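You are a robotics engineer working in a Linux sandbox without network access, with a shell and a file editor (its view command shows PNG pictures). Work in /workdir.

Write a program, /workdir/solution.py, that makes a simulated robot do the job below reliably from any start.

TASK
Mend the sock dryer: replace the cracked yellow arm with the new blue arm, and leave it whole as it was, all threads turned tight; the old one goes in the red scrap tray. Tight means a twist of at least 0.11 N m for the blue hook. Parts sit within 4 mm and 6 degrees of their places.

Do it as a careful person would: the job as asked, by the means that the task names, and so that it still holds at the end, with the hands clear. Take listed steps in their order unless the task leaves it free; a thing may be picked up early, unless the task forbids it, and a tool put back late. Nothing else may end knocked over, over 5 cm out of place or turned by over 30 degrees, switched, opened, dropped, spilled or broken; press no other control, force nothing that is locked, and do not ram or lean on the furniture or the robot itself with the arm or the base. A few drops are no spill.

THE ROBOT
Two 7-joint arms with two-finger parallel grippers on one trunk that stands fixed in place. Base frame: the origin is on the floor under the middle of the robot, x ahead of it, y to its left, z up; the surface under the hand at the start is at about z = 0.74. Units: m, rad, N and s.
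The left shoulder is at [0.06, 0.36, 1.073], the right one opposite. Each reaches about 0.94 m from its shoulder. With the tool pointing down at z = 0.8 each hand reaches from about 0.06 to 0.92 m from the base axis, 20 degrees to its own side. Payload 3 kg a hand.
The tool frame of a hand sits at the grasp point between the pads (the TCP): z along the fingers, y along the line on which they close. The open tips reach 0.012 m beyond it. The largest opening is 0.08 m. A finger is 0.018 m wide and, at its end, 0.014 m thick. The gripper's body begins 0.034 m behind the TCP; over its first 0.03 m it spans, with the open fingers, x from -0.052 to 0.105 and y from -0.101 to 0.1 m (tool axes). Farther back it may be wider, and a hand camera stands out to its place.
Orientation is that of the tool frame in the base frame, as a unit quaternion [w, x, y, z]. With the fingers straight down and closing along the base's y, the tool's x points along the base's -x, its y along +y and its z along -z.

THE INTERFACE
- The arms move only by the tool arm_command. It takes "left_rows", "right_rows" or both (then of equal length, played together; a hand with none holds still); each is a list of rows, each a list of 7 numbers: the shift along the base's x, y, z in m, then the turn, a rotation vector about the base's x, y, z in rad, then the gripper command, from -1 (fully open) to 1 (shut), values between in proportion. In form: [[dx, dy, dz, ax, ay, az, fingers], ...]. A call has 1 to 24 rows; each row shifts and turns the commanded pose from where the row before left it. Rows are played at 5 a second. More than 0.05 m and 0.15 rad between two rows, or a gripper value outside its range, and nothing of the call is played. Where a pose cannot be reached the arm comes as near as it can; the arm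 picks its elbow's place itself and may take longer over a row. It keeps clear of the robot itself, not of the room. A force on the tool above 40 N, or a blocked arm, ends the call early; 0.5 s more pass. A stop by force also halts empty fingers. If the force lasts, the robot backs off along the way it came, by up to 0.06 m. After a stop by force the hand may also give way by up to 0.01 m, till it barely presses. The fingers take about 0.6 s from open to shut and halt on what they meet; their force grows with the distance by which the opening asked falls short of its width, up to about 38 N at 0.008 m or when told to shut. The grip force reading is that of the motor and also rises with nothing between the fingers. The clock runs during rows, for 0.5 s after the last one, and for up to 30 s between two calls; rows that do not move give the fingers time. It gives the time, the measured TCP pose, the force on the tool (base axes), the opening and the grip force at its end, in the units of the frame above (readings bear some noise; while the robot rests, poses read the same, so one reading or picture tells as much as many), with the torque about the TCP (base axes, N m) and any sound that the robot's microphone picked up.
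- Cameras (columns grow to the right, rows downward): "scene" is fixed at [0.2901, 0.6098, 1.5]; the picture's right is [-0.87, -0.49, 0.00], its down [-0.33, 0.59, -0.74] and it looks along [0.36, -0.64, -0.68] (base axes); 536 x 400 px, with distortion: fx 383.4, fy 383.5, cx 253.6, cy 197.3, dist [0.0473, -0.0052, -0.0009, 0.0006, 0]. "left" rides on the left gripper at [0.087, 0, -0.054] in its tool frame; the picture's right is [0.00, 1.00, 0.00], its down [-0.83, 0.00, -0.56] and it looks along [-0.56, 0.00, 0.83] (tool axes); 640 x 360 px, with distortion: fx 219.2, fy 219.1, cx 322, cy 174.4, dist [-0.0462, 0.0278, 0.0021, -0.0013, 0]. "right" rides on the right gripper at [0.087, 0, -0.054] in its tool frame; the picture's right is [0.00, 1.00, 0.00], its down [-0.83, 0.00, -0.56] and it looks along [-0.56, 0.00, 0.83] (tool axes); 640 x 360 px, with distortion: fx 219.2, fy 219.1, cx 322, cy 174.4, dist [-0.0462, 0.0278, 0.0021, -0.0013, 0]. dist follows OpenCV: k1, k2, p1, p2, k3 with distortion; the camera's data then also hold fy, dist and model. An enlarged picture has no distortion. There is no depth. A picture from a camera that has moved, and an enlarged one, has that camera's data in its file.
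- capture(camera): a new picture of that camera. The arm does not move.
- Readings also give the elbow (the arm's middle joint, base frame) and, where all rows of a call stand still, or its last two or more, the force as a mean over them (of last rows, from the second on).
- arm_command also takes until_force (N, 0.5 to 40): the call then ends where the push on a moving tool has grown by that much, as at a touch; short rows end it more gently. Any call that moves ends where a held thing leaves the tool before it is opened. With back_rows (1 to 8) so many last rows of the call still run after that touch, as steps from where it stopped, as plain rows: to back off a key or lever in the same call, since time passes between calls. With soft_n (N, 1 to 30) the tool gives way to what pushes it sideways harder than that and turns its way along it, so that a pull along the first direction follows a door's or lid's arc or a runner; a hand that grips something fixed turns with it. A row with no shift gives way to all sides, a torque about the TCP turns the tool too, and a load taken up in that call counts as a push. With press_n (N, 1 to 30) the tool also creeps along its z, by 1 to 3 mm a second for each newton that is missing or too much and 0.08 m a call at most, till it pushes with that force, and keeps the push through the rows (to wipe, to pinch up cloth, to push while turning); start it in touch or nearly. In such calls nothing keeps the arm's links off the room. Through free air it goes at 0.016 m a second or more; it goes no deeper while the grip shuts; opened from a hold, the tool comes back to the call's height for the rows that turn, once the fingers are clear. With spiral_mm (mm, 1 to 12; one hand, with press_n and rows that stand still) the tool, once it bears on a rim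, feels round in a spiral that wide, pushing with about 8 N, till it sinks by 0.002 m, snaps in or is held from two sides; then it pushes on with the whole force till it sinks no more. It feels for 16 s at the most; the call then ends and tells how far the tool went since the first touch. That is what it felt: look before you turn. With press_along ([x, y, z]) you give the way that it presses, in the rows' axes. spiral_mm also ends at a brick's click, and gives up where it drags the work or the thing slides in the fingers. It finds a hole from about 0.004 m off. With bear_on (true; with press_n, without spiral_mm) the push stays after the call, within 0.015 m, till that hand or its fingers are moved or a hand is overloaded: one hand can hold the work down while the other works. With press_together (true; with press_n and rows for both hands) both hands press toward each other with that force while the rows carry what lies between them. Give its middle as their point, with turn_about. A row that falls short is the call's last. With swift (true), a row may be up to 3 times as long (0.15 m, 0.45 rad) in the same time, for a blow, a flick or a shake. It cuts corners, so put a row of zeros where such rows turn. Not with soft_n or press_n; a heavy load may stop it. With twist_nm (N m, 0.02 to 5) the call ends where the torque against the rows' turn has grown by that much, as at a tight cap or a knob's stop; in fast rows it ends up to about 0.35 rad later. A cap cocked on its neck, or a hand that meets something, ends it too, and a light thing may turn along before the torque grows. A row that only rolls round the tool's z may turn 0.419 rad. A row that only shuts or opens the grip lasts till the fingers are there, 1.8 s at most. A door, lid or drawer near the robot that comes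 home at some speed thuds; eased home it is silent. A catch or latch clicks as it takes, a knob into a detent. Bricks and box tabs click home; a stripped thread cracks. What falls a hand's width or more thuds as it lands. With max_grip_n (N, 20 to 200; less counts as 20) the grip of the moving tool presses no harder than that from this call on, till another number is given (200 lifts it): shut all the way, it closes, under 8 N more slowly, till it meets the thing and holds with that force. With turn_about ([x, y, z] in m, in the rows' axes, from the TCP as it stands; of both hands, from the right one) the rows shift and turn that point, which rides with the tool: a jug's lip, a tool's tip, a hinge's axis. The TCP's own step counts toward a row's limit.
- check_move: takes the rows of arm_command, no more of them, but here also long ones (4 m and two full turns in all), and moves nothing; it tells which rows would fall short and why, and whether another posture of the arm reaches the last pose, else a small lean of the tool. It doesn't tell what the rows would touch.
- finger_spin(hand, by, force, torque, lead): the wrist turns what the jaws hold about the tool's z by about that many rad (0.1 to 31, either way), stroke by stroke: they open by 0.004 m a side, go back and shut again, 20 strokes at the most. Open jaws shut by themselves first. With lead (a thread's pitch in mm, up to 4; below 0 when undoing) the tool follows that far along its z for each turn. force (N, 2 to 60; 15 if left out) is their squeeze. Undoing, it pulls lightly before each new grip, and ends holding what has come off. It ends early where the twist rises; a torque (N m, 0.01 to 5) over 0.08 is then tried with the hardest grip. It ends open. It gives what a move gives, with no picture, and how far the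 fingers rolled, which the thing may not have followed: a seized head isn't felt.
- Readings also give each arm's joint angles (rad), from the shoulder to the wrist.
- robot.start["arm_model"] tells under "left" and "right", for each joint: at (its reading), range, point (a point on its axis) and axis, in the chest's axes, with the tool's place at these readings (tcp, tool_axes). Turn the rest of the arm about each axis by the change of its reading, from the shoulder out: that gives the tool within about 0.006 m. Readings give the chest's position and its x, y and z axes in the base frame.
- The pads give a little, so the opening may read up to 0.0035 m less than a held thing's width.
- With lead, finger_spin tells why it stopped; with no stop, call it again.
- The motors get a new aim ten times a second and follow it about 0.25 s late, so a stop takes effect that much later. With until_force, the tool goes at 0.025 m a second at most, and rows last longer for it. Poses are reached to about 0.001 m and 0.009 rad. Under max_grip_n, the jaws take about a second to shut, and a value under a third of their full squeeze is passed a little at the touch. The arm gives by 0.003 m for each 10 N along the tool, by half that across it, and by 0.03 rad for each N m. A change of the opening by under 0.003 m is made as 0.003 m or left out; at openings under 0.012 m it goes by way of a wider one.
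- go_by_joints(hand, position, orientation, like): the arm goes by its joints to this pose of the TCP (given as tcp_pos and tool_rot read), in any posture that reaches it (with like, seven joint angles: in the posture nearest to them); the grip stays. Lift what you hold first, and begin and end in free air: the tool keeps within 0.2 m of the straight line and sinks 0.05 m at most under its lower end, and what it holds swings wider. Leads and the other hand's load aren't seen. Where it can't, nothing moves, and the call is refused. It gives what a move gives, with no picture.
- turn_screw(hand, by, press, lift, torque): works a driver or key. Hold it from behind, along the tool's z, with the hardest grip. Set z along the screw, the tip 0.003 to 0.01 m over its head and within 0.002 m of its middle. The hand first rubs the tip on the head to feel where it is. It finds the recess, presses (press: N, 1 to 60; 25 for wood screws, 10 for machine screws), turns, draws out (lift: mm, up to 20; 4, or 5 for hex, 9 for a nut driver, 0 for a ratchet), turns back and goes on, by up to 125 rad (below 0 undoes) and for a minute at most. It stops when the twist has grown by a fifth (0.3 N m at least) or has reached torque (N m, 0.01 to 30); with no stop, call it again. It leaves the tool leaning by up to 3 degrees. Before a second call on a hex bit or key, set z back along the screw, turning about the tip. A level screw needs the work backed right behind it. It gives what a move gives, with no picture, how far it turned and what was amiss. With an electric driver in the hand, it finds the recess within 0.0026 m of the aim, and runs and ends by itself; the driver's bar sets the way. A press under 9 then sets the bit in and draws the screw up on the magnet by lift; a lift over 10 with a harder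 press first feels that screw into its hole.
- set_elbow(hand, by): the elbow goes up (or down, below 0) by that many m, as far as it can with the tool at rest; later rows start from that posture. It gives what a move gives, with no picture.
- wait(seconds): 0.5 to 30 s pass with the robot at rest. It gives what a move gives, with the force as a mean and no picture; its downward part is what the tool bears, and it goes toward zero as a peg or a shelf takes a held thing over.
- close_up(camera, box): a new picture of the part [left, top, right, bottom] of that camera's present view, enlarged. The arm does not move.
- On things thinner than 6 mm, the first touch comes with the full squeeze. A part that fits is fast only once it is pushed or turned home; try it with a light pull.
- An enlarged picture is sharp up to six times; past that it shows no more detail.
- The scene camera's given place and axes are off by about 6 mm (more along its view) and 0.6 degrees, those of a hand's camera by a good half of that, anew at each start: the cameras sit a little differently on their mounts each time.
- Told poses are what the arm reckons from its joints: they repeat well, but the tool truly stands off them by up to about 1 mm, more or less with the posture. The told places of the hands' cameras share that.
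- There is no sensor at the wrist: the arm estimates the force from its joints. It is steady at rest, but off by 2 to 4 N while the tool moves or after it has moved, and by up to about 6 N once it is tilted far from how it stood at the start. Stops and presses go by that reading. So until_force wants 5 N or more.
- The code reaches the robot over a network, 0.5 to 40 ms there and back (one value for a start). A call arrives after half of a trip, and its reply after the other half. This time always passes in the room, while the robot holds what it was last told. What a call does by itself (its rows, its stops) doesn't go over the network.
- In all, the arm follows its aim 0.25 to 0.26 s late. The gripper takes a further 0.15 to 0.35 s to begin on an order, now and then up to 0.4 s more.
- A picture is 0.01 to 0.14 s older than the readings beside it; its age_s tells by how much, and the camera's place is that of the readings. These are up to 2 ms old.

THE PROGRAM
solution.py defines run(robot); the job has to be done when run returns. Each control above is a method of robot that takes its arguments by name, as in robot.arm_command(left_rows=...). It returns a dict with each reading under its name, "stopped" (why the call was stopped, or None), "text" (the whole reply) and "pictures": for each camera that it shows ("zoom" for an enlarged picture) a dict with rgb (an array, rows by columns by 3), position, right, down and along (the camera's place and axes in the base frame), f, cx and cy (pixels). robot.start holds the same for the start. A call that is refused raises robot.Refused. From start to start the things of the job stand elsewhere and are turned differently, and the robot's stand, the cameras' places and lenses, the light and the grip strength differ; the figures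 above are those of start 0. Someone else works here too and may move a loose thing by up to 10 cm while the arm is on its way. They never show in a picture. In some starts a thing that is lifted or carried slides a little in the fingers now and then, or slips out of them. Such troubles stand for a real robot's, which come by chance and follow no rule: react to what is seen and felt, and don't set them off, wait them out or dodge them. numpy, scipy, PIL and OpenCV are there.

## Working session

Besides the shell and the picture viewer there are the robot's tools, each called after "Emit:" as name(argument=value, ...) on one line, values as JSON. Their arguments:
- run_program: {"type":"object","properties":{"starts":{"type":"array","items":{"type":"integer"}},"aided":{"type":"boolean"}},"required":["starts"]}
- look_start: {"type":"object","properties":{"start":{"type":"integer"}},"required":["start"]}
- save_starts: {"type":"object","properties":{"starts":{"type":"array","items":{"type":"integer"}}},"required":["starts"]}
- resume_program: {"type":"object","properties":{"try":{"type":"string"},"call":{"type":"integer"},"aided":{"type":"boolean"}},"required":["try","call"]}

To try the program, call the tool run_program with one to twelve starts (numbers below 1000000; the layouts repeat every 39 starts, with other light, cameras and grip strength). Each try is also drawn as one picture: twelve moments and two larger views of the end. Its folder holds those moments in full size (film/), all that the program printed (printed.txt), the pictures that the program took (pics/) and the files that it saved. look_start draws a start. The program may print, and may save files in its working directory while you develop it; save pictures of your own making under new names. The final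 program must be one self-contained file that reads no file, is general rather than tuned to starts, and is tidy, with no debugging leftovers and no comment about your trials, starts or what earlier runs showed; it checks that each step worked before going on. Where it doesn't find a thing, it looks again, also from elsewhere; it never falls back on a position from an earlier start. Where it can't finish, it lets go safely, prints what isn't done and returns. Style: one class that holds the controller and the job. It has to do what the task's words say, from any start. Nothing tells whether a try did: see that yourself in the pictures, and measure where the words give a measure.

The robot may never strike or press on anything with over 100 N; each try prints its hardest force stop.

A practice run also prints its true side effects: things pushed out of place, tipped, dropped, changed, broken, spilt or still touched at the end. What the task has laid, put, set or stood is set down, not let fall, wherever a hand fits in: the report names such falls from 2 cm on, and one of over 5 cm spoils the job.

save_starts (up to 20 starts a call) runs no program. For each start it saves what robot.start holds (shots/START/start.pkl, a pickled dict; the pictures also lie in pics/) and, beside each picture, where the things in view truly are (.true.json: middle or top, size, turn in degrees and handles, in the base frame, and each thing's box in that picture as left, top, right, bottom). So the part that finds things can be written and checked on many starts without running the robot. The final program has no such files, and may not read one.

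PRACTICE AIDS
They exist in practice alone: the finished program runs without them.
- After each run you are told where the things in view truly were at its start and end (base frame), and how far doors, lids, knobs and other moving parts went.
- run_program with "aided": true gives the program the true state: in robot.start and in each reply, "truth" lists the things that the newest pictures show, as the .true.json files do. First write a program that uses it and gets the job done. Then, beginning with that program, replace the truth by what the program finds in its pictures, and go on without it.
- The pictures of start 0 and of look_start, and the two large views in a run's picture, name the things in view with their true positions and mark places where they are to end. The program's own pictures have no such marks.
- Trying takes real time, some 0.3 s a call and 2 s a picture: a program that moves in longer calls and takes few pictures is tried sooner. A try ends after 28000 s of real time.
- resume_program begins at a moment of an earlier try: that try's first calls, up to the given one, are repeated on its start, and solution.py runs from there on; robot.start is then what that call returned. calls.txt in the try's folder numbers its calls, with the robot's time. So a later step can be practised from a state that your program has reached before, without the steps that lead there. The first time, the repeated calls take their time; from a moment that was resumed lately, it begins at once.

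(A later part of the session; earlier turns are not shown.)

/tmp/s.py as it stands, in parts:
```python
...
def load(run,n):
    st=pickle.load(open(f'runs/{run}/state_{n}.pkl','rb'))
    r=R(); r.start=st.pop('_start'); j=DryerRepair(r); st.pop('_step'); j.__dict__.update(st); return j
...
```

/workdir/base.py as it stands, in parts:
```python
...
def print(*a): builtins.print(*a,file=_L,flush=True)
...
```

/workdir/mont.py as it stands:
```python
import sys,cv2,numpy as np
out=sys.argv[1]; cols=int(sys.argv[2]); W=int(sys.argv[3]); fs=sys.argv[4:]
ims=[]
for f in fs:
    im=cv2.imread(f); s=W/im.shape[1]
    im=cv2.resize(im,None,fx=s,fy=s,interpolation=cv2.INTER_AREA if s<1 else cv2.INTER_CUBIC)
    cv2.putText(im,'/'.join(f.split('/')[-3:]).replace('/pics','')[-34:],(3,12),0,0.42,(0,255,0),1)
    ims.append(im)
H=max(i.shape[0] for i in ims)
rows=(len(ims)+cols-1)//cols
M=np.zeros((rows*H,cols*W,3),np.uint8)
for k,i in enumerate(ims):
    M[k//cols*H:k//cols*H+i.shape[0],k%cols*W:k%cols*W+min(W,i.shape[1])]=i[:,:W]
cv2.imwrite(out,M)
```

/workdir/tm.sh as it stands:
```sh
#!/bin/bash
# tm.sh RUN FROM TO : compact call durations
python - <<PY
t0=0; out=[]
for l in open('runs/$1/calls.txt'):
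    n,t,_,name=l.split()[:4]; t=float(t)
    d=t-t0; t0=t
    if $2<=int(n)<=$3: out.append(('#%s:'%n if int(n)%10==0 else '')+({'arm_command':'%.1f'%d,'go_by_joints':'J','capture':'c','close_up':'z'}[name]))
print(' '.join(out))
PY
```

```bash
cd /workdir && grep -n "    def " src/main.py | awk '{print $1,$3}' | cut -d'(' -f1 | tr '\n' ' '; ./tm.sh 072_start148 290 470
```

```text
153: __init__ 184: tool 188: opening 191: pointing_down 195: azimuth 199: stretch 203: roll 208: posture 234: can_reach 237: play 246: follow 251: line 268: go 271: move 280: settle 292: swing 306: above 313: travel 331: carry 347: feel 358: set_opening 362: check_grip 370: check_move 375: holder 378: forget 385: park 390: work_with 394: other 400: told_camera 404: white_balance 415: view 433: look 447: camera 451: pixels 456: mask 473: shadow 483: fingers 487: across 495: in_the_way 504: outline 531: sample 538: edges 557: fit 578: misfit 596: refine 600: moved 608: from_above 615: match 642: slot 647: sound_arms 651: solids 662: lookalikes 673: is_match 677: spot 696: find_dryer 711: find_spare 723: note_parts 727: note 745: survey 759: viewpoint 771: calibrate 795: solve_mount 814: solution 817: poses 828: measure_dryer 838: pieces 841: everything 845: centred 849: examine 866: glance 877: carve 895: drape 922: upper_side 924: light 931: recognise 958: hunt 969: sightings 985: grounded 994: locate 1005: nearest_hand 1010: cells 1014: relief 1027: gripper 1033: fits 1038: note_table 1049: clearance 1053: free_place 1084: is_handy 1091: rest 1114: best_place 1123: tray_place 1131: top_grips 1141: other_grips 1168: second_grips 1174: choose_grip 1206: pick_up 1228: close_on 1242: draw_out 1249: draw_clear 1265: measure_grip 1286: holding 1290: let_go 1297: hover 1302: put_down 1314: turn_over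 1322: tip_over 1334: put_aside 1346: meeting 1361: hand_over 1378: fetch 1402: fetch_for 1404: aim 1410: line_up 1412: tool 1420: height_over 1423: find_socket 1439: work_in 1460: let_down 1473: clear_cells 1483: pushed 1498: contact 1515: plan_stroke 1546: worth 1571: draw_rake 1587: rake_out 1602: aim 1622: on_stud 1627: turn_hook 1637: stroke 1641: regrip 1655: is_fast 1665: unscrew 1679: start_thread 1690: twist 1698: is_pried 1702: skew 1706: tighten 1726: screw_on 1745: hub_hand 1748: is_aside 1752: is_scrapped 1758: seat 1762: is_fitted 1778: take_off 1780: aim 1792: scrap 1810: fit_arm 1817: fit_lid 1824: fit_hook 1839: start_afresh 1846: bring 1866: withdraw 1868: set_down 1880: run #290:c z 0.7 z 0.7 0.7 0.7 0.7 0.8 0.7 #300:2.1 0.9 2.1 2.5 0.7 2.1 1.4 1.5 3.7 0.9 #310:0.9 2.2 2.5 0.8 2.1 1.5 5.1 2.0 2.6 0.7 #320:2.0 1.3 5.1 3.0 2.5 0.7 1.9 1.7 5.2 3.0 #330:2.5 0.7 2.0 1.0 5.2 2.3 2.5 0.9 1.7 1.5 #340:6.0 2.5 2.5 0.9 2.3 1.5 5.7 0.7 0.9 0.8 #350:0.9 0.7 0.9 0.7 0.9 0.8 0.9 0.7 0.9 0.7 #360:0.9 0.7 1.6 2.1 2.5 0.9 1.7 1.5 1.7 5.7 #370:3.1 2.8 2.5 0.7 1.7 1.4 4.3 0.7 0.9 0.7 #380:0.9 0.7 0.9 0.8 0.9 0.7 0.9 0.7 0.9 0.7 #390:1.0 0.7 0.9 0.7 0.9 0.7 0.9 0.8 0.7 0.7 #400:0.7 0.7 2.0 0.7 0.7 0.7 0.7 1.5 0.8 J #410:J c z J
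```

View /workdir/runs/072_start148/film.png

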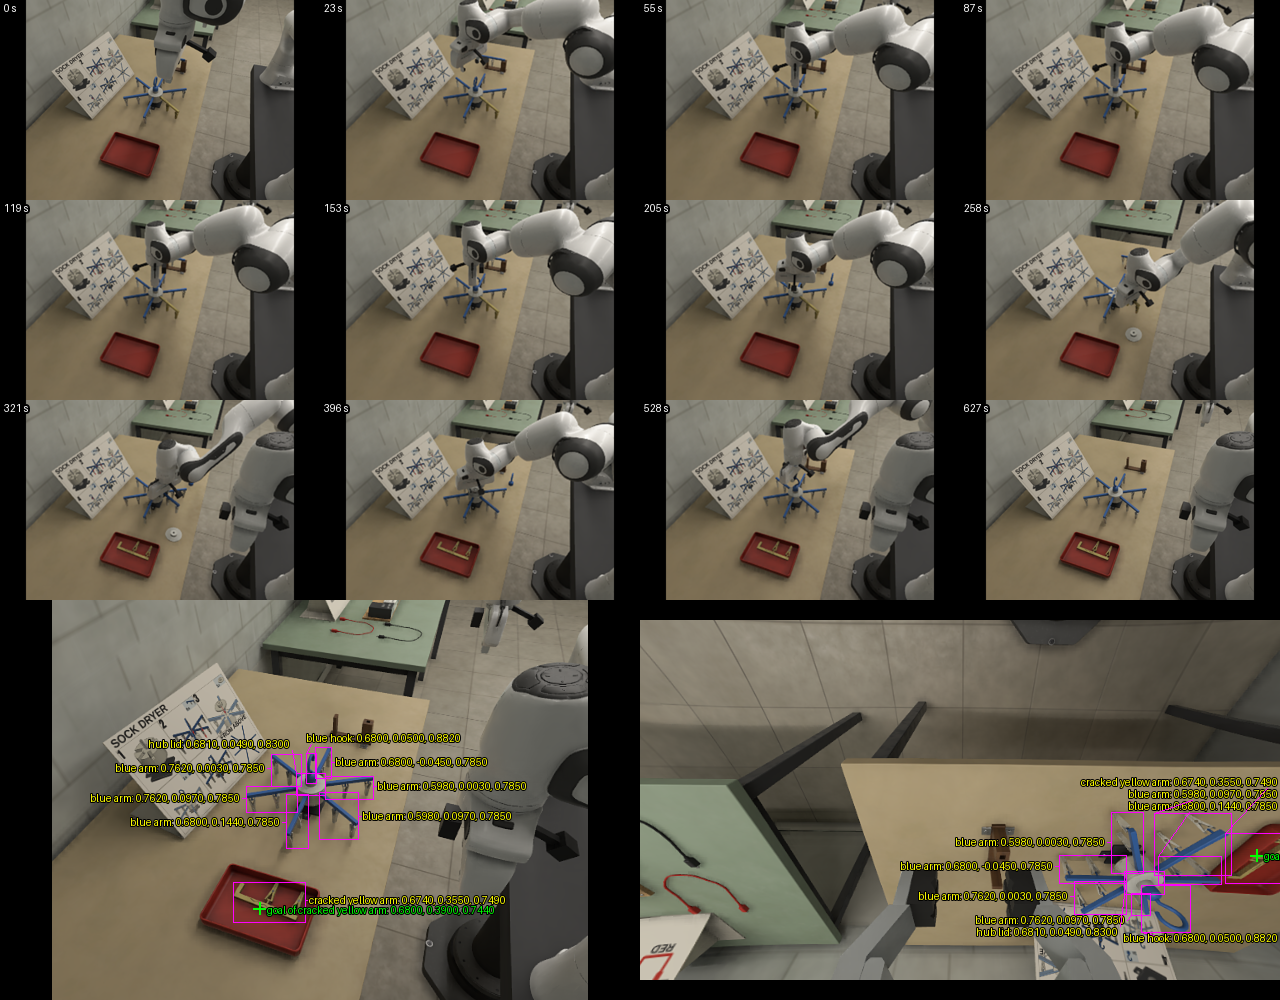

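```bash
cd /workdir && sed -n 1615,1901p src/main.py
```

```text
        except RuntimeError as trouble:
            print(f"Trouble: {trouble}.")
        self.bring(rake, *((self.take_off, self.is_aside) if rake == "hook" else (self.scrap, self.is_scrapped)))
        self.locate(raker, name)

    # ------------------------------------------------------------------ the thread

    def on_stud(self, hand, pose):
        """Whether the lid or the hook, at this pose, is on the hub's stud."""
        place = (inv(self.dryer[hand]) @ pose)[:3, 3]
        return norm(place[:2]) < 0.006 and -0.008 < place[2] < 0.03 and tilt(pose) < 0.3

    def turn_hook(self, hand, angle, rate, **options):
        """Turn the held hook about the stud, rising or sinking with its thread."""
        axis, start = frame(self.dryer[hand][:3, 3]), self.tool(hand)
        turns = np.linspace(0, angle, int(np.ceil(abs(angle) / rate)) + 1)[1:]
        stopped = self.follow(hand, [axis @ frame((0, 0, self.PITCH * turn / (2 * np.pi)), (0, 0, turn))
                                     @ inv(axis) @ start for turn in turns], **options)
        self.undone += self.roll(hand, self.tool(hand)) - self.roll(hand, start)
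        self.check_grip(hand)
        return stopped

    def stroke(self, hand, way):
        """The size of the next stroke in this direction: up to a quarter turn past the wrist's middle."""
        return min(np.pi, np.pi / 2 - way * self.roll(hand, self.tool(hand)))

    def regrip(self, hand, swing):
        """Open wide, swing the hand by this angle and grip the hook on the stud again."""
        self.forget(hand)
        self.set_opening(hand, 0.08)
        lift = self.LID_HEIGHT + self.PITCH * max(self.undone, 0) / (2 * np.pi)
        hook = self.pose["hook"] = frame(apply(self.dryer[hand], (0, 0, lift)), (0, 0, heading(self.pose["hook"])))
        to_axis = np.r_[hook[:2, 3] - self.tool(hand)[:2, 3], 0, 0, 0, 0]
        if self.play(hand, [to_axis, np.zeros(6)] + [np.array([0, 0, 0, 0, 0, swing / 8])] * 8):
            raise RuntimeError("the fingers touched the hook")
        grip = min(self.top_grips("hook"), key=lambda grip: norm((hook @ grip[0] - self.tool(hand))[:3, :3]))
        self.move(hand, hook @ grip[0])
        if not self.close_on(hand, "hook", hook, grip):
            raise RuntimeError("the fingers missed the hook")

    def is_fast(self, hand):
        """Try the held hook with a light pull."""
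        before = self.tool(hand)[2, 3]
        self.play(hand, [np.array([0, 0, 0.0015, 0, 0, 0])] * 2)
        self.check_grip(hand)
        if self.tool(hand)[2, 3] - before > 0.0011:
            return False
        self.play(hand, [np.array([0, 0, -0.0015, 0, 0, 0])] * 2)
        return True

    def unscrew(self, hand):
        """Turn the held hook until it comes off."""
        self.tight = False
        for _ in range(30):
            if self.stroke(hand, 1) > 0.2 and self.turn_hook(hand, self.stroke(hand, 1), 0.14):
                self.let_go(hand)
                raise RuntimeError("the hook could not be turned")
            if not self.is_fast(hand):
                self.draw_out(hand, 0.02)
                self.thread = max(self.thread, self.undone)
                return
            self.regrip(hand, -np.pi)
        raise LookupError("the hook does not come off")

    def start_thread(self, hand):
        """Press the hook lightly on the stud and turn it until the thread holds it."""
        self.undone = self.thread - np.pi / 2
        if self.stroke(hand, -1) < 1.2:
            self.regrip(hand, np.pi)
        self.play(hand, [np.zeros(6)] * 5, press_n=4)
        self.turn_hook(hand, -self.stroke(hand, -1), 0.14, press_n=4)
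        if not self.is_fast(hand):
            self.draw_out(hand, 0.02)
            raise RuntimeError("the hook's thread did not take")

    def twist(self, hand, readings):
        """The torque about the vertical that the resting hand bears, as a mean of so many readings."""
        total = 0.0
        for _ in range(readings):
            self.play(hand, [np.zeros(6)])
            total += self.now[hand + "_moment"][2]
        return total / readings

    def is_pried(self, hand, by=0.0015):
        """Whether the hook levers the jaws apart, which takes about twice the twist that is asked for."""
        return self.opening(hand) > self.width[hand] + by

    def skew(self, hand):
        """How far the hook would still have to be turned down to face as it did at first."""
        return heading(inv(self.dryer[hand] @ self.hook_seat) @ self.everything()["hook"])

    def tighten(self, hand):
        """Creep on until the hook is tight and, if that takes little more, faces as it did; False if it is loose."""
        twists = []
        for step in range(20):
            twists.append(self.twist(hand, 1))
            twist, pried = np.mean(twists[-3:]), self.is_pried(hand)
            if pried or twist > 0.8 or (step > 1 and twist > 0.5 and not 0.0 < self.skew(hand) < 0.5):
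                twist = self.twist(hand, 4)
                self.forget(hand)
                self.set_opening(hand, 0.03)
                twist -= self.twist(hand, 4)
                self.tight = twist > (0.11 if pried else 0.25)
                print(f"The hook bore a twist of {twist:.2f} N m.")
                self.move(hand, withdrawn(self.tool(hand), 0.05), 0.02)
                return True
            if step >= 7 and np.mean(twists[-5:]) < 0.2 and not self.is_pried(hand, 0.0003):
                break
            self.turn_hook(hand, -0.035, 0.02)
        return False

    def screw_on(self, hand):
        """Turn the held hook down its thread until it is tight, and let it go."""
        for _ in range(40):
            if self.stroke(hand, -1) < 0.2:
                self.regrip(hand, np.pi)
            swift = min(self.undone - 1.2 * np.pi, self.stroke(hand, -1))
            if swift > 0.1:
                stopped = self.turn_hook(hand, -swift, 0.14, twist_nm=0.5)
            else:
                stopped = self.turn_hook(hand, -self.stroke(hand, -1), 0.07, twist_nm=0.3)
            if (stopped or self.is_pried(hand) or self.now[hand + "_moment"][2] > 0.45) and self.tighten(hand):
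                return
            if self.undone < -4 * np.pi:
                break
        self.let_go(hand)
        raise RuntimeError("the hook does not come tight")

    # ------------------------------------------------------------------ the job

    def hub_hand(self):
        return self.nearest_hand(self.dryer["left"])

    def is_aside(self, hand, name):
        """Whether a part is down on the table."""
        return apply(self.pose[name], np.vstack(self.pieces(name)))[:, 2].min() < self.table + 0.02

    def is_scrapped(self, hand, name):
        """Whether the old arm lies within the tray's rim."""
        self.locate(hand, "tray")
        corners = apply(inv(self.pose["tray"]) @ self.pose[name], np.vstack(self.pieces(name)))
        return (np.abs(corners) < (0.111, 0.073, 0.03)).all()

    def seat(self, name):
        """Where a part belongs, in the dryer's frame."""
        return {"new arm": self.slot(0, self.ARM_SAG), "lid": np.eye(4), "hook": self.hook_seat}[name]

    def is_fitted(self, hand, name):
        """Whether a close look shows a part in its seat, and the hook has been turned tight."""
        seat = self.dryer[hand] @ self.seat(name)
        if name != "new arm":
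            seat = frame(seat[:3, 3], (0, 0, heading(self.pose[name])))
        corners = np.vstack(self.THINGS[name][1])
        if norm(apply(seat, corners) - apply(self.pose[name], corners), axis=1).max() > 0.012:
            return False
        pose, share = self.examine(hand, name, seat, (0.002, 0.002, 0.002, 0.01, 0.01, 0.03 if name != "lid" else 1e-4))
        if not self.is_match(name, share) or norm(apply(seat, corners) - apply(pose, corners), axis=1).mean() > 0.0035:
            return False
        self.pose[name] = frame(seat[:3, 3], (0, 0, heading(pose))) if name == "hook" else seat
        if name == "hook" and self.tight:
            print(f"The hook faces {abs(np.degrees(self.skew(hand))):.0f} degrees off its old heading.")
        return name != "hook" or self.tight

    def take_off(self, name):
        """Take the hook or the lid off the dryer and stand it on the table."""
        def aim(hand, in_hand):
            pose = self.everything()[name]
            return pose if hand == self.hub_hand() or not self.on_stud(hand, pose) else None

        hand = self.fetch(name, aim, self.hub_hand())
        pose = self.everything()[name]
        if name == "hook" and self.on_stud(hand, pose):
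            if self.hook_seat is None:
                self.hook_seat = frame((0, 0, self.LID_HEIGHT), (0, 0, heading(inv(self.dryer[hand]) @ pose)))
            self.unscrew(hand)
        self.put_aside(hand, self.hub_hand())

    def scrap(self, name):
        """Lay the old arm in the tray, after a last look at where that stands."""
        hand = self.fetch(name, self.tray_place, self.nearest_hand(self.pose["tray"]))
        for _ in range(3):
            place = self.tray_place(hand, self.held[hand][1])
            if place is None:
                break
            self.hover(hand, place)
            before = self.pose["tray"]
            seen, share = self.glance(hand, "tray", before)
            if not self.is_match("tray", share):
                self.locate(hand, "tray")
                continue
            self.pose["tray"] = self.grounded(hand, "tray", seen)
            if norm(seen[:2, 3] - before[:2, 3]) < 0.008:
                return self.put_down(hand, place)
        raise RuntimeError("the hand did not get over the tray")

    def fit_arm(self, name):
        """Let the new arm into its slot."""
        hand = self.fetch_for(name, self.slot())
        self.find_socket(hand)
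        self.work_in(hand)
        self.let_go(hand)

    def fit_lid(self, name):
        """Let the lid down over the stud."""
        hand = self.fetch_for(name, self.seat(name))
        self.line_up(hand, self.seat(name), 0.043)
        self.let_down(hand, self.seat(name))
        self.let_go(hand)

    def fit_hook(self, name):
        """Screw the hook on, starting it so that it will face as it did when it is tight."""
        seat = self.seat(name) @ frame((0, 0, 0.005), (0, 0, 0.35))
        hand = self.hub_hand()
        if name in self.pose and self.on_stud(hand, self.pose[name]):
            hand = self.fetch(name, lambda taker, _: seat if taker == hand else None, hand)
            if self.is_fast(hand):
                return self.screw_on(hand)
            self.draw_out(hand, 0.02)
        hand = self.fetch_for(name, seat)
        self.line_up(hand, seat, 0.02)
        self.let_down(hand, seat)
        self.start_thread(hand)
        self.screw_on(hand)

    def start_afresh(self, name):
        """Drop what was believed about a part: put it down if it is held, else have it searched for anew."""
        if self.holder(name):
            self.put_aside(self.holder(name), self.hub_hand())
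        else:
            self.lost.add(name)

    def bring(self, name, action, is_done):
        """Repeat an action on a part until a fresh look shows that it has worked."""
        troubles = 0
        for turn in range(8):
            try:
                if troubles == 2:
                    troubles = 0
                    self.start_afresh(name)
                if not self.holder(name):
                    hand = self.hub_hand() if name in ("hook", "lid") else self.nearest_hand(self.pose[name])
                    self.locate(hand, name)
                    if is_done(hand, name):
                        return
                if turn < 7:
                    action(name)
            except (RuntimeError, self.robot.Refused) as trouble:
                print(f"Trouble: {trouble}.")
                troubles += 1
        raise LookupError(f"too much went wrong with the {name}")

    def withdraw(self):
        """Put down whatever is held, if need be right where it is, and take both hands clear."""
        def set_down(hand):
            if self.feel(hand, raised(self.tool(hand), self.table - self.tool(hand)[2, 3]), 6) > 0.003:
                self.let_go(hand)

        for hand in sorted(self.SIDE, key=lambda hand: hand in self.held):
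            for action in (lambda hand: self.put_aside(hand, hand), set_down, self.park):
                try:
                    if hand in self.held or action == self.park:
                        action(hand)
                except (RuntimeError, self.robot.Refused) as trouble:
                    print(f"Trouble in taking the {hand} hand clear: {trouble}.")

    def run(self):
        steps = [("take off the hook", "hook", self.take_off, self.is_aside),
                 ("take off the lid", "lid", self.take_off, self.is_aside),
                 ("scrap the old arm", "old arm", self.scrap, self.is_scrapped),
                 ("fit the new arm", "new arm", self.fit_arm, self.is_fitted),
                 ("put the lid back", "lid", self.fit_lid, self.is_fitted),
                 ("screw the hook tight", "hook", self.fit_hook, self.is_fitted)]
        try:
            self.survey()
            for hand in sorted(self.SIDE, key=lambda hand: hand == self.hub_hand()):
                self.calibrate(hand)
            while steps:
                self.bring(*steps[0][1:])
                steps.pop(0)
            print("The dryer is mended and the old arm is in the tray.")
        except (RuntimeError, LookupError, self.robot.Refused) as trouble:
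            print(f"Giving up: {trouble}. Not done: {', '.join(step[0] for step in steps)}.")
        self.withdraw()


def run(robot):
    DryerRepair(robot).run()
```

```bash
cd /workdir && ./tm.sh 072_start148 25 135; echo; ./tm.sh 072_start149 25 135; echo; ./tm.sh 072_start149 260 420; cat dev.py | head -120
```

```text
c z 2.5 c 1.6 #30:2.7 z 0.8 0.7 0.7 0.7 0.7 0.7 2.6 1.3 #40:1.3 3.3 0.9 0.9 2.2 2.5 0.7 1.7 1.9 5.2 #50:0.9 0.9 2.3 2.5 0.9 2.1 1.5 5.1 0.9 0.9 #60:2.4 2.5 0.7 1.7 1.5 5.1 1.0 0.9 1.9 2.5 #70:0.7 2.1 1.5 5.2 0.9 0.9 2.3 2.5 0.8 1.9 #80:1.3 5.1 0.9 0.9 2.6 2.5 0.7 2.1 1.5 5.1 #90:1.0 0.9 1.9 2.5 0.7 1.9 1.6 5.1 0.9 0.9 #100:2.1 2.7 0.7 1.7 1.6 5.1 0.9 2.1 5.5 0.8 #110:z z c z c 1.4 0.7 3.0 1.3 1.3 #120:1.5 1.5 2.3 c J c 1.5 2.3 1.1 0.8 #130:0.7 0.7 0.8 0.7 0.7 2.5

c z 2.6 c 1.5 #30:2.7 z 0.9 0.8 0.7 2.5 1.5 1.5 2.3 1.0 #40:0.9 2.7 2.5 0.7 2.0 1.5 5.1 0.9 0.9 2.6 #50:2.5 0.7 1.7 1.5 5.2 0.9 0.9 2.5 2.6 0.7 #60:2.3 1.3 5.1 0.9 1.0 2.1 2.5 0.7 2.2 1.5 #70:5.1 0.9 0.9 2.4 2.5 0.7 1.7 1.5 5.1 1.0 #80:0.9 2.3 2.5 0.9 1.7 1.5 5.3 0.9 0.9 2.3 #90:2.6 0.8 1.7 1.5 5.1 0.9 1.0 2.1 2.5 0.7 #100:1.8 1.5 5.1 0.9 2.1 5.5 0.8 z c 1.4 #110:0.7 3.0 1.0 1.5 1.5 1.5 2.3 c J c #120:1.9 2.5 0.9 0.7 0.7 0.7 0.7 2.6 1.3 1.5 #130:3.3 4.6 1.5 z c 2.2

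#260:0.7 0.7 0.7 0.7 2.6 1.5 1.3 3.3 5.2 0.7 #270:z 0.9 z 0.8 0.7 0.7 2.3 0.7 1.5 3.9 #280:0.9 0.9 1.8 2.6 0.7 1.9 1.5 5.2 2.7 2.8 #290:0.7 1.7 1.3 5.1 2.2 2.5 0.7 2.1 1.5 5.5 #300:2.0 2.5 0.7 1.7 1.5 5.1 2.4 2.5 0.7 1.7 #310:1.6 5.1 2.5 2.6 0.7 2.0 1.5 4.9 2.5 2.5 #320:0.8 1.7 1.3 6.1 6.7 2.6 2.5 0.9 1.7 1.5 #330:4.8 0.7 0.9 0.7 0.9 0.9 0.9 0.7 0.9 0.7 #340:0.9 0.9 0.9 0.7 0.9 0.7 0.9 0.8 0.9 0.7 #350:0.7 0.7 0.7 0.8 1.5 0.7 0.7 0.7 0.7 1.6 #360:2.5 c z J


# ======== development hooks (never part of the final file) ========
import functools, time, pickle, traceback, warnings; warnings.simplefilter('ignore')
_LOG = open('log.txt', 'w')
_depth = [0]
_J = [None]
def L(*a):
    t = _J[0].now['time'] if _J[0] else 0
    print(f"{t:6.1f} #{_N[0]:<4}" + '  ' * _depth[0], *a, file=_LOG, flush=True)
_N = [0]
def P(T):
    if T is None: return 'None'
    return f"[{T[0,3]*1e3:.1f} {T[1,3]*1e3:.1f} {T[2,3]*1e3:.1f} | {' '.join('%.1f'%v for v in Rotation.from_matrix(T[:3,:3]).as_euler('ZYX',degrees=True))}]"
def F(x):
    if isinstance(x, np.ndarray) and x.shape == (4, 4): return P(x)
    if isinstance(x, np.ndarray): return str(x.round(4)) if x.size < 13 else f'arr{x.shape}'
    if isinstance(x, (float, np.floating)): return f'{x:.4f}'
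    if isinstance(x, dict): return 'view'
    if callable(x): return 'f'
    if isinstance(x, (tuple, list)): return '(' + ', '.join(F(v) for v in x) + ')' if len(x) < 7 else f'list{len(x)}'
    return str(x)
def _state(j, hand):
    n = j.now
    return f"tcp {P(j.tool(hand) @ j.DOWN)} F{n[hand+'_contact_force']} M{n[hand+'_moment']} op {n[hand+'_opening']}"
def _trace(name, state=False, args=True, head=True):
    f = getattr(DryerRepair, name)
    @functools.wraps(f)
    def g(self, *a, **k):
        desc = name + '(' + (', '.join(F(v) for v in a) if args else '') + ')'
        if head: L('>', desc)
        _depth[0] += head
        try: r = f(self, *a, **k)
        except Exception as e:
            _depth[0] -= head; L('!', name, repr(e)); raise
        _depth[0] -= head
        if r is not None or state or not head:
            L('<', name if head else desc, '=', F(r), _state(self, a[0]) if state else '')
        return r
    setattr(DryerRepair, name, g)
for n in 'take_off scrap fit_arm fit_lid fit_hook survey calibrate locate hunt pick_up put_aside put_down line_up find_socket work_in let_down unscrew start_thread screw_on tighten hand_over fetch withdraw rake_out draw_rake'.split(): _trace(n)
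for n in 'feel settle turn_hook is_fast regrip let_go twist tip_over turn_over'.split(): _trace(n, state=True, head=False)
for n in 'measure_dryer glance recognise free_place choose_grip plan_stroke is_scrapped is_fitted'.split(): _trace(n, args=False, head=False)
_trace('examine', args=False, head=False)
def _after(name, fn):
    f = getattr(DryerRepair, name)
    def g(self, *a, **k):
        pre = (dict(self.dryer), dict(self.held))
        r = f(self, *a, **k); fn(self, pre, *a); return r
    setattr(DryerRepair, name, g)
_after('solve_mount', lambda j, pre, h, *a: L('mount', h, P(inv(j.told_mount[h]) @ j.mount[h]), 'dryer', P(j.dryer[h])))
_after('measure_grip', lambda j, pre, h, *a: L('grip change(tool frame)', P(j.held[h][1] @ inv(pre[1][h][1])), 'now', P(j.tool(h) @ j.held[h][1])))
_fit = DryerRepair.fit
_K = [0]
def _fit2(self, models, poses, doubt, reach=0.008):
    x, shares = _fit(self, models, poses, doubt, reach)
    if DRAW in (1, 3):
        for (view, pieces, colour, hiders), pose, sh in zip(models, poses(x), shares):
            im = np.clip(view['rgb'], 0, 255).astype(np.uint8).copy()
            pts, nrm = self.outline(view, pose, pieces, hiders)
            for u in self.pixels(view, apply(pose, pts)):
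                cv2.circle(im, tuple(int(v) for v in u * 8), 7, (0, 255, 0), -1, cv2.LINE_AA, 3)
            cv2.putText(im, f'{sh:.2f}', (5, 350), 0, 0.6, (255, 0, 0), 2)
            cv2.imwrite(f'fit_{_N[0]:03d}_{_K[0]:03d}.jpg', im[..., ::-1]); _K[0] += 1
    return x, shares
DryerRepair.fit = _fit2
class _Spy:
    def __init__(s, r): s._r = r; s.start = r.start; s.Refused = r.Refused; s.last = {}
    def __getattr__(s, n):
        f = getattr(s._r, n)
        def g(**k):
            _N[0] += 1
            try: r = f(**k)
            except s.Refused as e:
                L('REFUSED', n, str(e)[:200]); raise
            if r.get('stopped'): L('STOP', r['stopped'][:90])
            if DRAW > 1 and n == 'arm_command':
                h = 'left' if 'left_rows' in k else 'right'
                L('      .', len(k[h + '_rows']), (np.sum(k[h + '_rows'], 0)[:3] * 1e3).round(1), '->', (np.array(r[h + '_tcp_pos']) * 1e3).round(1), r[h + '_contact_force'], r[h + '_moment'], r[h + '_opening'], h[0], np.round(r[h + '_joint angles'], 2).tolist())
            if DRAW > 1 and n == 'go_by_joints':
                h = k['hand']; L('      . J', np.round(k['position'], 3), '->', (np.array(r[h + '_tcp_pos']) * 1e3).round(1), h[0], np.round(r[h + '_joint angles'], 2).tolist())
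            extra = [l for l in r['text'].split('\n') if l and not l.startswith(('left_', 'right_', 'time', 'chest', 'stopped in', 'stops so far', 'right joints', 'left joints'))]
            if extra and n not in ('capture', 'close_up'): L('TEXT', extra)
            if n in ('capture', 'close_up') and r.get('truth'):
                tr = r['truth'] if isinstance(r['truth'], list) else r['truth']['things']
                for t in tr:
                    if 'centre' not in t: continue
                    key = t['name']; val = (t['centre'], t['yaw'], t.get('tilt'))
                    old = s.last.setdefault(key, [])
                    if val not in (old if key == 'blue arm' else old[-1:]):
                        old.append(val); L('   TRUTH', key, *val)
            return r
        return g
def run(robot):
    t0 = time.process_time()
    j = _J[0] = DryerRepair(_Spy(robot))
    try: j.run()
    except Exception as e:
        L(traceback.format_exc()); print('CRASH', repr(e))
    L('cpu', time.process_time() - t0)
_top = [0, -1]
_bring0 = DryerRepair.bring
def _save(j):
    pickle.dump(dict({k: v for k, v in j.__dict__.items() if k not in ('robot', 'now', 'play')}, _step=_top[1], _start=j.robot.start), open(f'state_{_N[0]}.pkl', 'wb'))
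def _bring1(self, *a):
    if _top[0] == 0:
        _top[1] += 1
        if _top[1] < getattr(self, '_first', 0): return
        _save(self)
    _top[0] += 1
    try: return _bring0(self, *a)
    finally: _top[0] -= 1
DryerRepair.bring = _bring1
_locate0 = DryerRepair.locate
def _locate1(self, hand, name):
    if name in self.lost: _save(self)
    return _locate0(self, hand, name)
DryerRepair.locate = _locate1
_so = DryerRepair.set_opening
def _so2(self, hand, width):
```

```bash
cd /workdir && P=runs/072_start148/pics; python mont.py /tmp/m148.png 4 400 $P/031_zoom.png $P/033_left.png $P/037_zoom.png $P/134_zoom.png $P/135_zoom.png $P/136_left.png $P/137_zoom.png $P/148_left.png $P/305_left.png $P/306_zoom.png $P/308_left.png $P/313_zoom.png $P/328_zoom.png $P/330_zoom.png $P/332_zoom.png $P/458_zoom.png; sed -n 1128,1142p src/main.py; sed -n 1206,1312p src/main.py
```

```text
    # ------------------------------------------------------------------ grips

    def top_grips(self, name):
        """Grips from above on an upright part: (the tool's pose in the part's frame, width), the best first."""
        if name == "hook":
            return [(frame((x, 0, 0.075), (0, 0, turn)) @ self.DOWN, 0.008)
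                    for x in (-0.011, 0.011) for turn in (0, np.pi)]
        if name == "lid":
            return [(frame((0, 0, 0.0195), (0, 0, turn)) @ self.DOWN, 0.032) for turn in np.arange(16) * np.pi / 8]
        return [(frame((x, 0, -0.007), (0, 0, np.pi)) @ self.DOWN, 0.01)
                for x in ((0.052, 0.077, 0.114) if name == "new arm" else (0.114, 0.077))]

    def other_grips(self, name):
        """Grips for a part that has fallen: leaning ones, and those across its flat side; the best first.
    def pick_up(self, hand, name, grip):
        """Close the hand on a thing, after a last look at it from close by."""
        offset, width = grip
        pose = self.everything()[name]
        self.set_opening(hand, width + self.PLAY)
        self.travel(hand, withdrawn(pose @ offset, 0.055))
        if name == "lid" and self.on_stud(hand, pose):
            pose = frame(self.dryer[hand][:3, 3], pose[:3, :3])
        else:
            turn = 1e-4 if name == "lid" else 0.08
            seen, share = self.examine(hand, name, pose, (0.004, 0.004, 0.0007, 0.005, 0.005, turn))
            if self.is_match(name, share) and norm(apply(seen - pose, middle_of(self.pieces(name)))) < 0.015:
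                pose = seen
            elif not (name.endswith("arm") and 0.2 < share < 0.55):    # from close by, an arm's sides mirror the table
                raise RuntimeError(f"the {name} is not where it was")
        tips = apply(pose @ offset, self.gripper(width))[:, 2].min()
        tool = raised(pose @ offset, max(0.0, self.table + 0.0025 - tips))
        self.settle(hand, withdrawn(tool, 0.03))
        if self.feel(hand, tool) > 0.004 or not self.close_on(hand, name, pose, grip):
            self.move(hand, withdrawn(self.tool(hand), 0.055), 0.02)
            raise RuntimeError(f"the fingers missed the {name}")

    def close_on(self, hand, name, pose, grip):
        """Shut the fingers, which centre the thing between them; False if they do not hold it."""
        offset, width = grip
        self.set_opening(hand, width + 0.005)
        self.set_opening(hand, 0.071 if width > 0.071 else 0)    # a hard chord grip would shoot the lid out
        if abs(self.opening(hand) - (width - 0.001)) > 0.004:
            self.set_opening(hand, width + self.PLAY)
            return False
        miss = inv(self.tool(hand)) @ pose @ offset
        self.held[hand] = (name, frame(miss[:3, 3] * (1, 0, 1), rotvec(miss) * (0, 1, 0)) @ inv(offset))
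        self.width[hand] = self.opening(hand)
        self.pose.pop(name, None)
        return True

    def draw_out(self, hand, height):
        """Lift the held thing straight off whatever it sits in or lies on."""
        if self.feel(hand, raised(self.tool(hand), height), 15) > 0.005:
            name = self.held[hand][0]
            self.let_go(hand)
            raise RuntimeError(f"the {name} does not come free")

    def draw_clear(self, hand):
        """Lift a thing just off the table, after sliding it out if it lies partly beneath the dryer's arms."""
        name, in_hand = self.held[hand]
        tool, relief = raised(self.tool(hand), 0.002), self.relief(hand)
        roof = cv2.dilate(relief, np.ones((3, 3))) > self.table + 0.06
        points = apply(tool @ in_hand, filling(self.pieces(name)))
        outward = np.arctan2(*(points.mean(0) - self.dryer[hand][:3, 3])[1::-1])
        for shift in sorted(lattice((0, 0.15), (-0.06, 0.06), (0, 0)), key=lambda row: norm(row * (1, 2, 0))):
            shift = frame(apply(frame(turn=(0, 0, outward)), shift))
            if (not self.sample(roof, self.cells(apply(shift, points))).any()
                    and self.fits(shift @ tool, self.width[hand], relief)):
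                if shift[:3, 3].any():
                    self.feel(hand, shift @ tool)
                break
        self.draw_out(hand, 0.015)

    def measure_grip(self, hand, looker=None):
        """See how the held thing sits between the fingers, in which it may have slid or swung."""
        tool, looker = self.tool(hand), looker or hand
        doubt = (0.003, 0.0005, 0.004, 0.005, 0.05, 0.005)
        for _ in range(4):
            name, in_hand = self.held[hand]
            pose, share = self.examine(looker, name, tool @ in_hand, doubt, tool)
            if share < 0.7:
                colour, pieces, _ = self.THINGS[name]
                view, others = self.look(looker), self.lookalikes(looker, name)
                fits = [self.refine([view], pieces, colour, tool @ frame((0, 0, slide), (0, swing, 0)) @ in_hand,
                                    (0.005, 0.002, 0.005, 0.15, 0.15, 0.15), tool, others)
                        for slide in (0, 0.008) for swing in np.linspace(-0.8, 0.8, 9)]
                other, better = self.examine(looker, name, max(fits, key=lambda fit: fit[1])[0], doubt, tool)
                if better > share + 0.08:
                    pose, share = other, better
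            if self.is_match(name, share):
                self.held[hand] = (name, inv(tool) @ pose)
            if norm(rotvec(self.held[hand][1] @ inv(in_hand))) < 0.025:
                return

    def holding(self, hand, pose):
        """The tool pose that puts the held thing at this pose."""
        return pose @ inv(self.held[hand][1])

    def let_go(self, hand):
        """Open the hand and take it back along its fingers."""
        self.check_grip(hand)
        self.forget(hand)
        self.set_opening(hand, self.width[hand] + 0.016)
        self.move(hand, withdrawn(self.tool(hand), 0.05), 0.02)

    def hover(self, hand, place):
        """Bring the held thing over the place where it is to be set down."""
        self.carry(hand, self.holding(hand, raised(place @ self.rest(*self.held[hand])[0], 0.06)))
        self.measure_grip(hand)

    def put_down(self, hand, place):
        """Lower the held thing until it bears at this place, and leave it there."""
        name, in_hand = self.held[hand]
        first, last = (place @ pose for pose in self.rest(name, in_hand))
        self.carry(hand, self.holding(hand, raised(first, 0.035)))
        if not 0.001 < self.feel(hand, self.holding(hand, raised(first, -0.008)), 5) < 0.022:
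            raise RuntimeError(f"the {name} does not bear where it should")
        if np.allclose(first, last):
            return self.let_go(hand)
        (self.turn_over if name == "lid" else self.tip_over)(hand, place)
        self.pose[name] = last
```

View /tmp/m148.png

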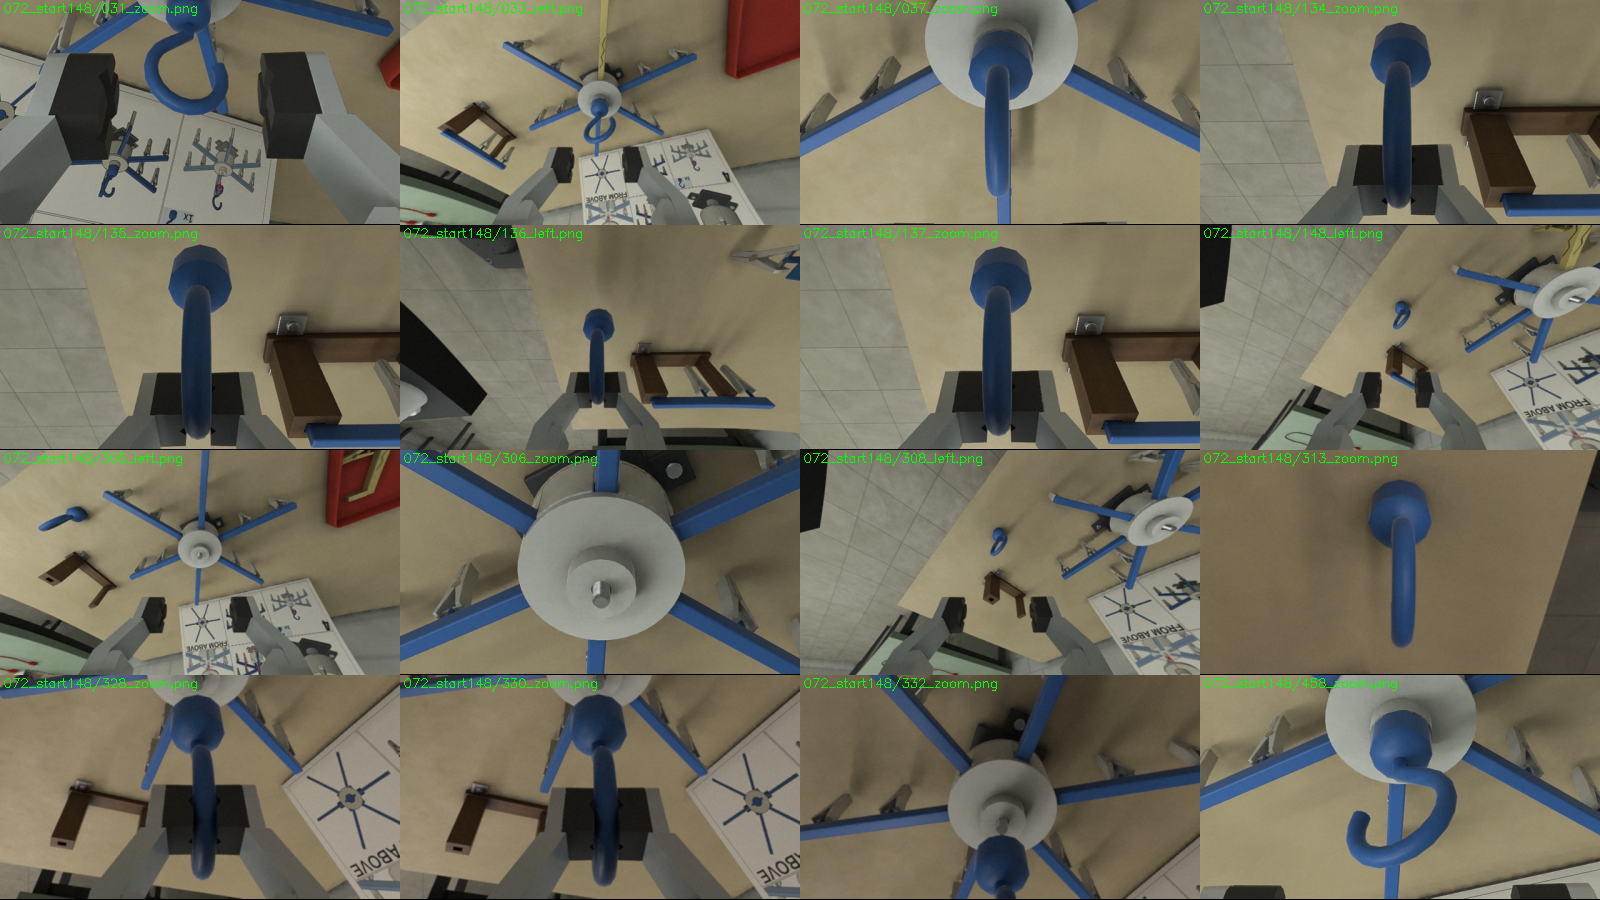

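```bash
cd /workdir && python - <<'E'
import json,numpy as np,glob
for run,names in (('072_start148',None),('072_start149',None)):
    fs=sorted(glob.glob(f'runs/{run}/pics/*.json'))
    out=[]
    for f in fs[14:19]+fs[-10:]:
        d=json.load(open(f))
        a=d['along']; r=d['right']
        out.append(f"{f.split('/')[-1][:-5]} pos {np.round(d['position'],3)} rightdir {np.degrees(np.arctan2(r[1],r[0])):.0f}")
    print(run); print('\n'.join(out))
E
sed -n 1,5p runs/072_start148/calls.txt; sed -n 300,312p runs/072_start148/calls.txt; sed -n 331,398p src/main.py; sed -n 1400,1472p src/main.py
```

```text
072_start148
031_zoom pos [ 0.498 -0.012  1.042] rightdir 110
033_left pos [0.559 0.11  1.042] rightdir 63
037_zoom pos [0.682 0.146 1.021] rightdir 0
134_zoom pos [ 0.522 -0.091  0.927] rightdir -0
135_zoom pos [ 0.523 -0.091  0.927] rightdir -0
305_left pos [0.559 0.11  1.042] rightdir 63
306_zoom pos [0.559 0.11  1.042] rightdir 63
308_left pos [ 0.433 -0.06   1.043] rightdir 42
313_zoom pos [ 0.524 -0.261  0.922] rightdir -179
328_zoom pos [0.648 0.142 1.006] rightdir 20
329_right pos [0.648 0.142 1.006] rightdir 20
330_zoom pos [0.648 0.142 1.006] rightdir 20
332_zoom pos [0.647 0.141 1.001] rightdir 20
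457_left pos [0.562 0.109 1.044] rightdir 64
458_zoom pos [0.562 0.109 1.044] rightdir 64
072_start149
031_zoom pos [0.489 0.013 1.042] rightdir 71
033_right pos [ 0.558 -0.111  1.042] rightdir 117
037_zoom pos [ 0.681 -0.147  1.022] rightdir -180
131_zoom pos [ 0.466 -0.345  0.927] rightdir 150
132_right pos [ 0.466 -0.345  0.927] rightdir 150
269_zoom pos [ 0.607 -0.007  0.955] rightdir 60
271_zoom pos [ 0.605 -0.008  0.948] rightdir 60
287_right pos [ 0.559 -0.111  1.043] rightdir 117
288_zoom pos [ 0.559 -0.111  1.043] rightdir 117
290_right pos [ 0.382 -0.29   1.043] rightdir 103
294_zoom pos [ 0.466 -0.345  0.922] rightdir 150
308_zoom pos [ 0.714 -0.141  1.008] rightdir -160
310_zoom pos [ 0.715 -0.14   1.004] rightdir -160
405_right pos [ 0.559 -0.111  1.043] rightdir 117
406_zoom pos [ 0.559 -0.111  1.043] rightdir 117
1 2.6 s go_by_joints
2 5.0 s go_by_joints
3 6.1 s arm_command
4 6.2 s capture
5 6.2 s close_up
300 439.3 s arm_command
301 440.2 s arm_command
302 442.3 s arm_command
303 444.8 s arm_command
304 445.5 s arm_command
305 447.6 s arm_command
306 449.0 s arm_command
307 450.5 s arm_command
308 454.2 s arm_command
309 455.1 s arm_command
310 456.0 s arm_command
311 458.2 s arm_command
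312 460.7 s arm_command
    def carry(self, hand, goal):
        """Bring the held thing to the goal at an easy pace, no higher than is needed to clear what lies between."""
        name, in_hand = self.held[hand]
        points = np.vstack([self.gripper(self.width[hand]), apply(in_hand, filling(self.pieces(name)))])
        relief = cv2.dilate(self.relief(hand, doubt=0.1), np.ones((7, 7)))
        path = [self.tool(hand)] + self.line(hand, self.tool(hand), goal, 0.016)
        needs = np.array([(self.sample(relief, self.cells(placed)) - placed[:, 2]).max() + self.CLEARANCE
                          for placed in (apply(pose, points) for pose in path)])
        rows = np.arange(len(path))
        lifts = np.maximum((needs - 0.014 * np.abs(rows[:, None] - rows)).max(1), 0)
        path = [raised(pose, lift) for pose, lift in zip(path, lifts)]
        if len(path) > 2:
            self.follow(hand, self.line(hand, self.tool(hand), path[0], 0.02) + path)
            self.check_move(hand)
        self.move(hand, goal, 0.02)

    def feel(self, hand, goal, force=8, step=0.004):
        """Go slowly toward the goal until something bears; returns the distance left."""
        left = np.inf
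        for _ in range(3):
            stopped = self.go(hand, goal, step, until_force=force)
            self.check_grip(hand)
            before, left = left, norm(self.tool(hand)[:3, 3] - goal[:3, 3])
            if not stopped or before - left < 0.0007:
                break
        return left

    def set_opening(self, hand, width):
        self.jaws[hand] = float(np.clip(1 - width / 0.04, -1, 1))
        self.play(hand, [np.zeros(6)] * 3)

    def check_grip(self, hand):
        """Raise an error if the thing that the hand should hold has left it."""
        gone = "left the tool" in (self.now["stopped"] or "")
        if hand in self.held and (gone or self.opening(hand) < 0.5 * self.width[hand]):
            name = self.forget(hand)
            self.lost.add(name)
            raise RuntimeError(f"the {name} slipped out of the {hand} hand")

    def check_move(self, hand):
        self.check_grip(hand)
        if self.now["stopped"]:
            raise RuntimeError(f"the {hand} arm was stopped: {self.now['stopped']}")

    def holder(self, name):
        return next((hand for hand in self.held if self.held[hand][0] == name), None)

    def forget(self, hand):
        """Note that the hand no longer holds its thing; returns the thing's name."""
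        name, in_hand = self.held.pop(hand)
        if not self.holder(name):
            self.pose[name] = self.tool(hand) @ in_hand
        return name

    def park(self, hand):
        home = self.pointing_down(np.r_[self.shoulder[hand][:2] + (0.27, 0), self.table + 0.33], 0)
        if norm(self.tool(hand) - home) > 0.03:
            self.travel(hand, home)

    def work_with(self, hand):
        """Take the other hand out of this one's way."""
        self.park(self.other(hand))

    def other(self, hand):
        return "left" if hand == "right" else "right"

    # ------------------------------------------------------------------ pictures

        raise RuntimeError(f"the {name} could not be taken the right way")

    def fetch_for(self, name, seat):
        """Get a part into a hand that can lower it into its seat, which is given in the dryer's frame."""
        def aim(hand, in_hand):
            tool = self.dryer[hand] @ seat @ inv(in_hand)
            return tool if tilt(tool @ self.DOWN) < 0.35 and self.can_reach(hand, tool, raised(tool, 0.06)) else None

        return self.fetch(name, aim, self.hub_hand())

    def line_up(self, hand, seat, height):
        """Bring the held part to this height over its seat, which is given in the dryer's frame."""
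        def tool(dryer, lift):
            return self.holding(hand, raised(dryer @ seat, height + lift))

        self.carry(hand, tool(self.dryer[hand], 0.018))
        self.measure_grip(hand)
        self.move(hand, tool(self.dryer[hand], 0.012), 0.02)
        self.settle(hand, tool(self.measure_dryer(hand), 0), self.held[hand][1][:3, 3])

    def height_over(self, hand, seat):
        return (self.tool(hand) @ self.held[hand][1])[2, 3] - (self.dryer[hand] @ seat)[2, 3]

    def find_socket(self, hand):
        """Dip the new arm's tenon into the slot too far out, and slide it to the slot's inner end.

        The camera cannot always tell how far the arm has slid along the fingers, so later dips are farther out.
        """
        seat, outward = self.slot(), self.dryer[hand][:3, 0]
        for out, aside in [(0.003, 0)] + [(0.011, aside) for aside in (0, 0.0008, -0.0008, 0.0016, -0.0016)]:
            self.line_up(hand, seat @ frame((out, aside, 0)), 0.044)
            self.feel(hand, raised(self.tool(hand), 0.03 - self.height_over(hand, seat)), 5, 0.0015)
            self.measure_grip(hand)
            if self.height_over(hand, seat) < 0.0328:
                self.go(hand, frame(-(out + 0.008) * outward) @ self.tool(hand), 0.0005, until_force=5)
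                return
            self.draw_out(hand, 0.02)
        raise RuntimeError("the new arm's tenon missed its slot")

    def work_in(self, hand):
        """Lower the tenon into its socket. It binds if it rubs the slot's inner end, and catches if it is far off."""
        seat, outward, start = self.slot(), self.dryer[hand][:3, 0], self.tool(hand)
        gap = 0.0006
        for _ in range(10):
            nudge = gap + (start - self.tool(hand))[:3, 3] @ outward
            self.play(hand, [np.r_[nudge * outward + (0, 0, 0.0003), 0, 0, 0], np.zeros(6)])
            before = self.height_over(hand, seat)
            self.go(hand, raised(self.tool(hand), -before - 0.003), 0.003, until_force=6)
            self.check_grip(hand)
            height = self.height_over(hand, seat)
            if height < 0.003:
                self.feel(hand, raised(self.tool(hand), -height - 0.003), 8)
                return
            if abs(height - self.TENON_DEPTH) < 0.003:
                gap -= 0.0006
            elif before - height < 0.002:
                gap += 0.0003
        self.draw_out(hand, start[2, 3] + 0.02 - self.tool(hand)[2, 3])
        raise RuntimeError("the new arm did not go into its seat")

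    def let_down(self, hand, seat):
        """Lower the lid or the hook onto the stud, feeling for it if need be; if it stops short, lift it again."""
        name, start = self.held[hand][0], self.tool(hand)[2, 3]
        self.feel(hand, raised(self.tool(hand), -self.height_over(hand, seat) - 0.003), 6)
        if self.height_over(hand, seat) > 0.003:
            self.play(hand, [np.zeros(6)] * 6, press_n=8, spiral_mm=3)
            self.check_grip(hand)
        if self.height_over(hand, seat) > 0.003:
            self.draw_out(hand, start + 0.02 - self.tool(hand)[2, 3])
            raise RuntimeError(f"the {name} did not go into its seat")

    # ------------------------------------------------------------------ raking
```

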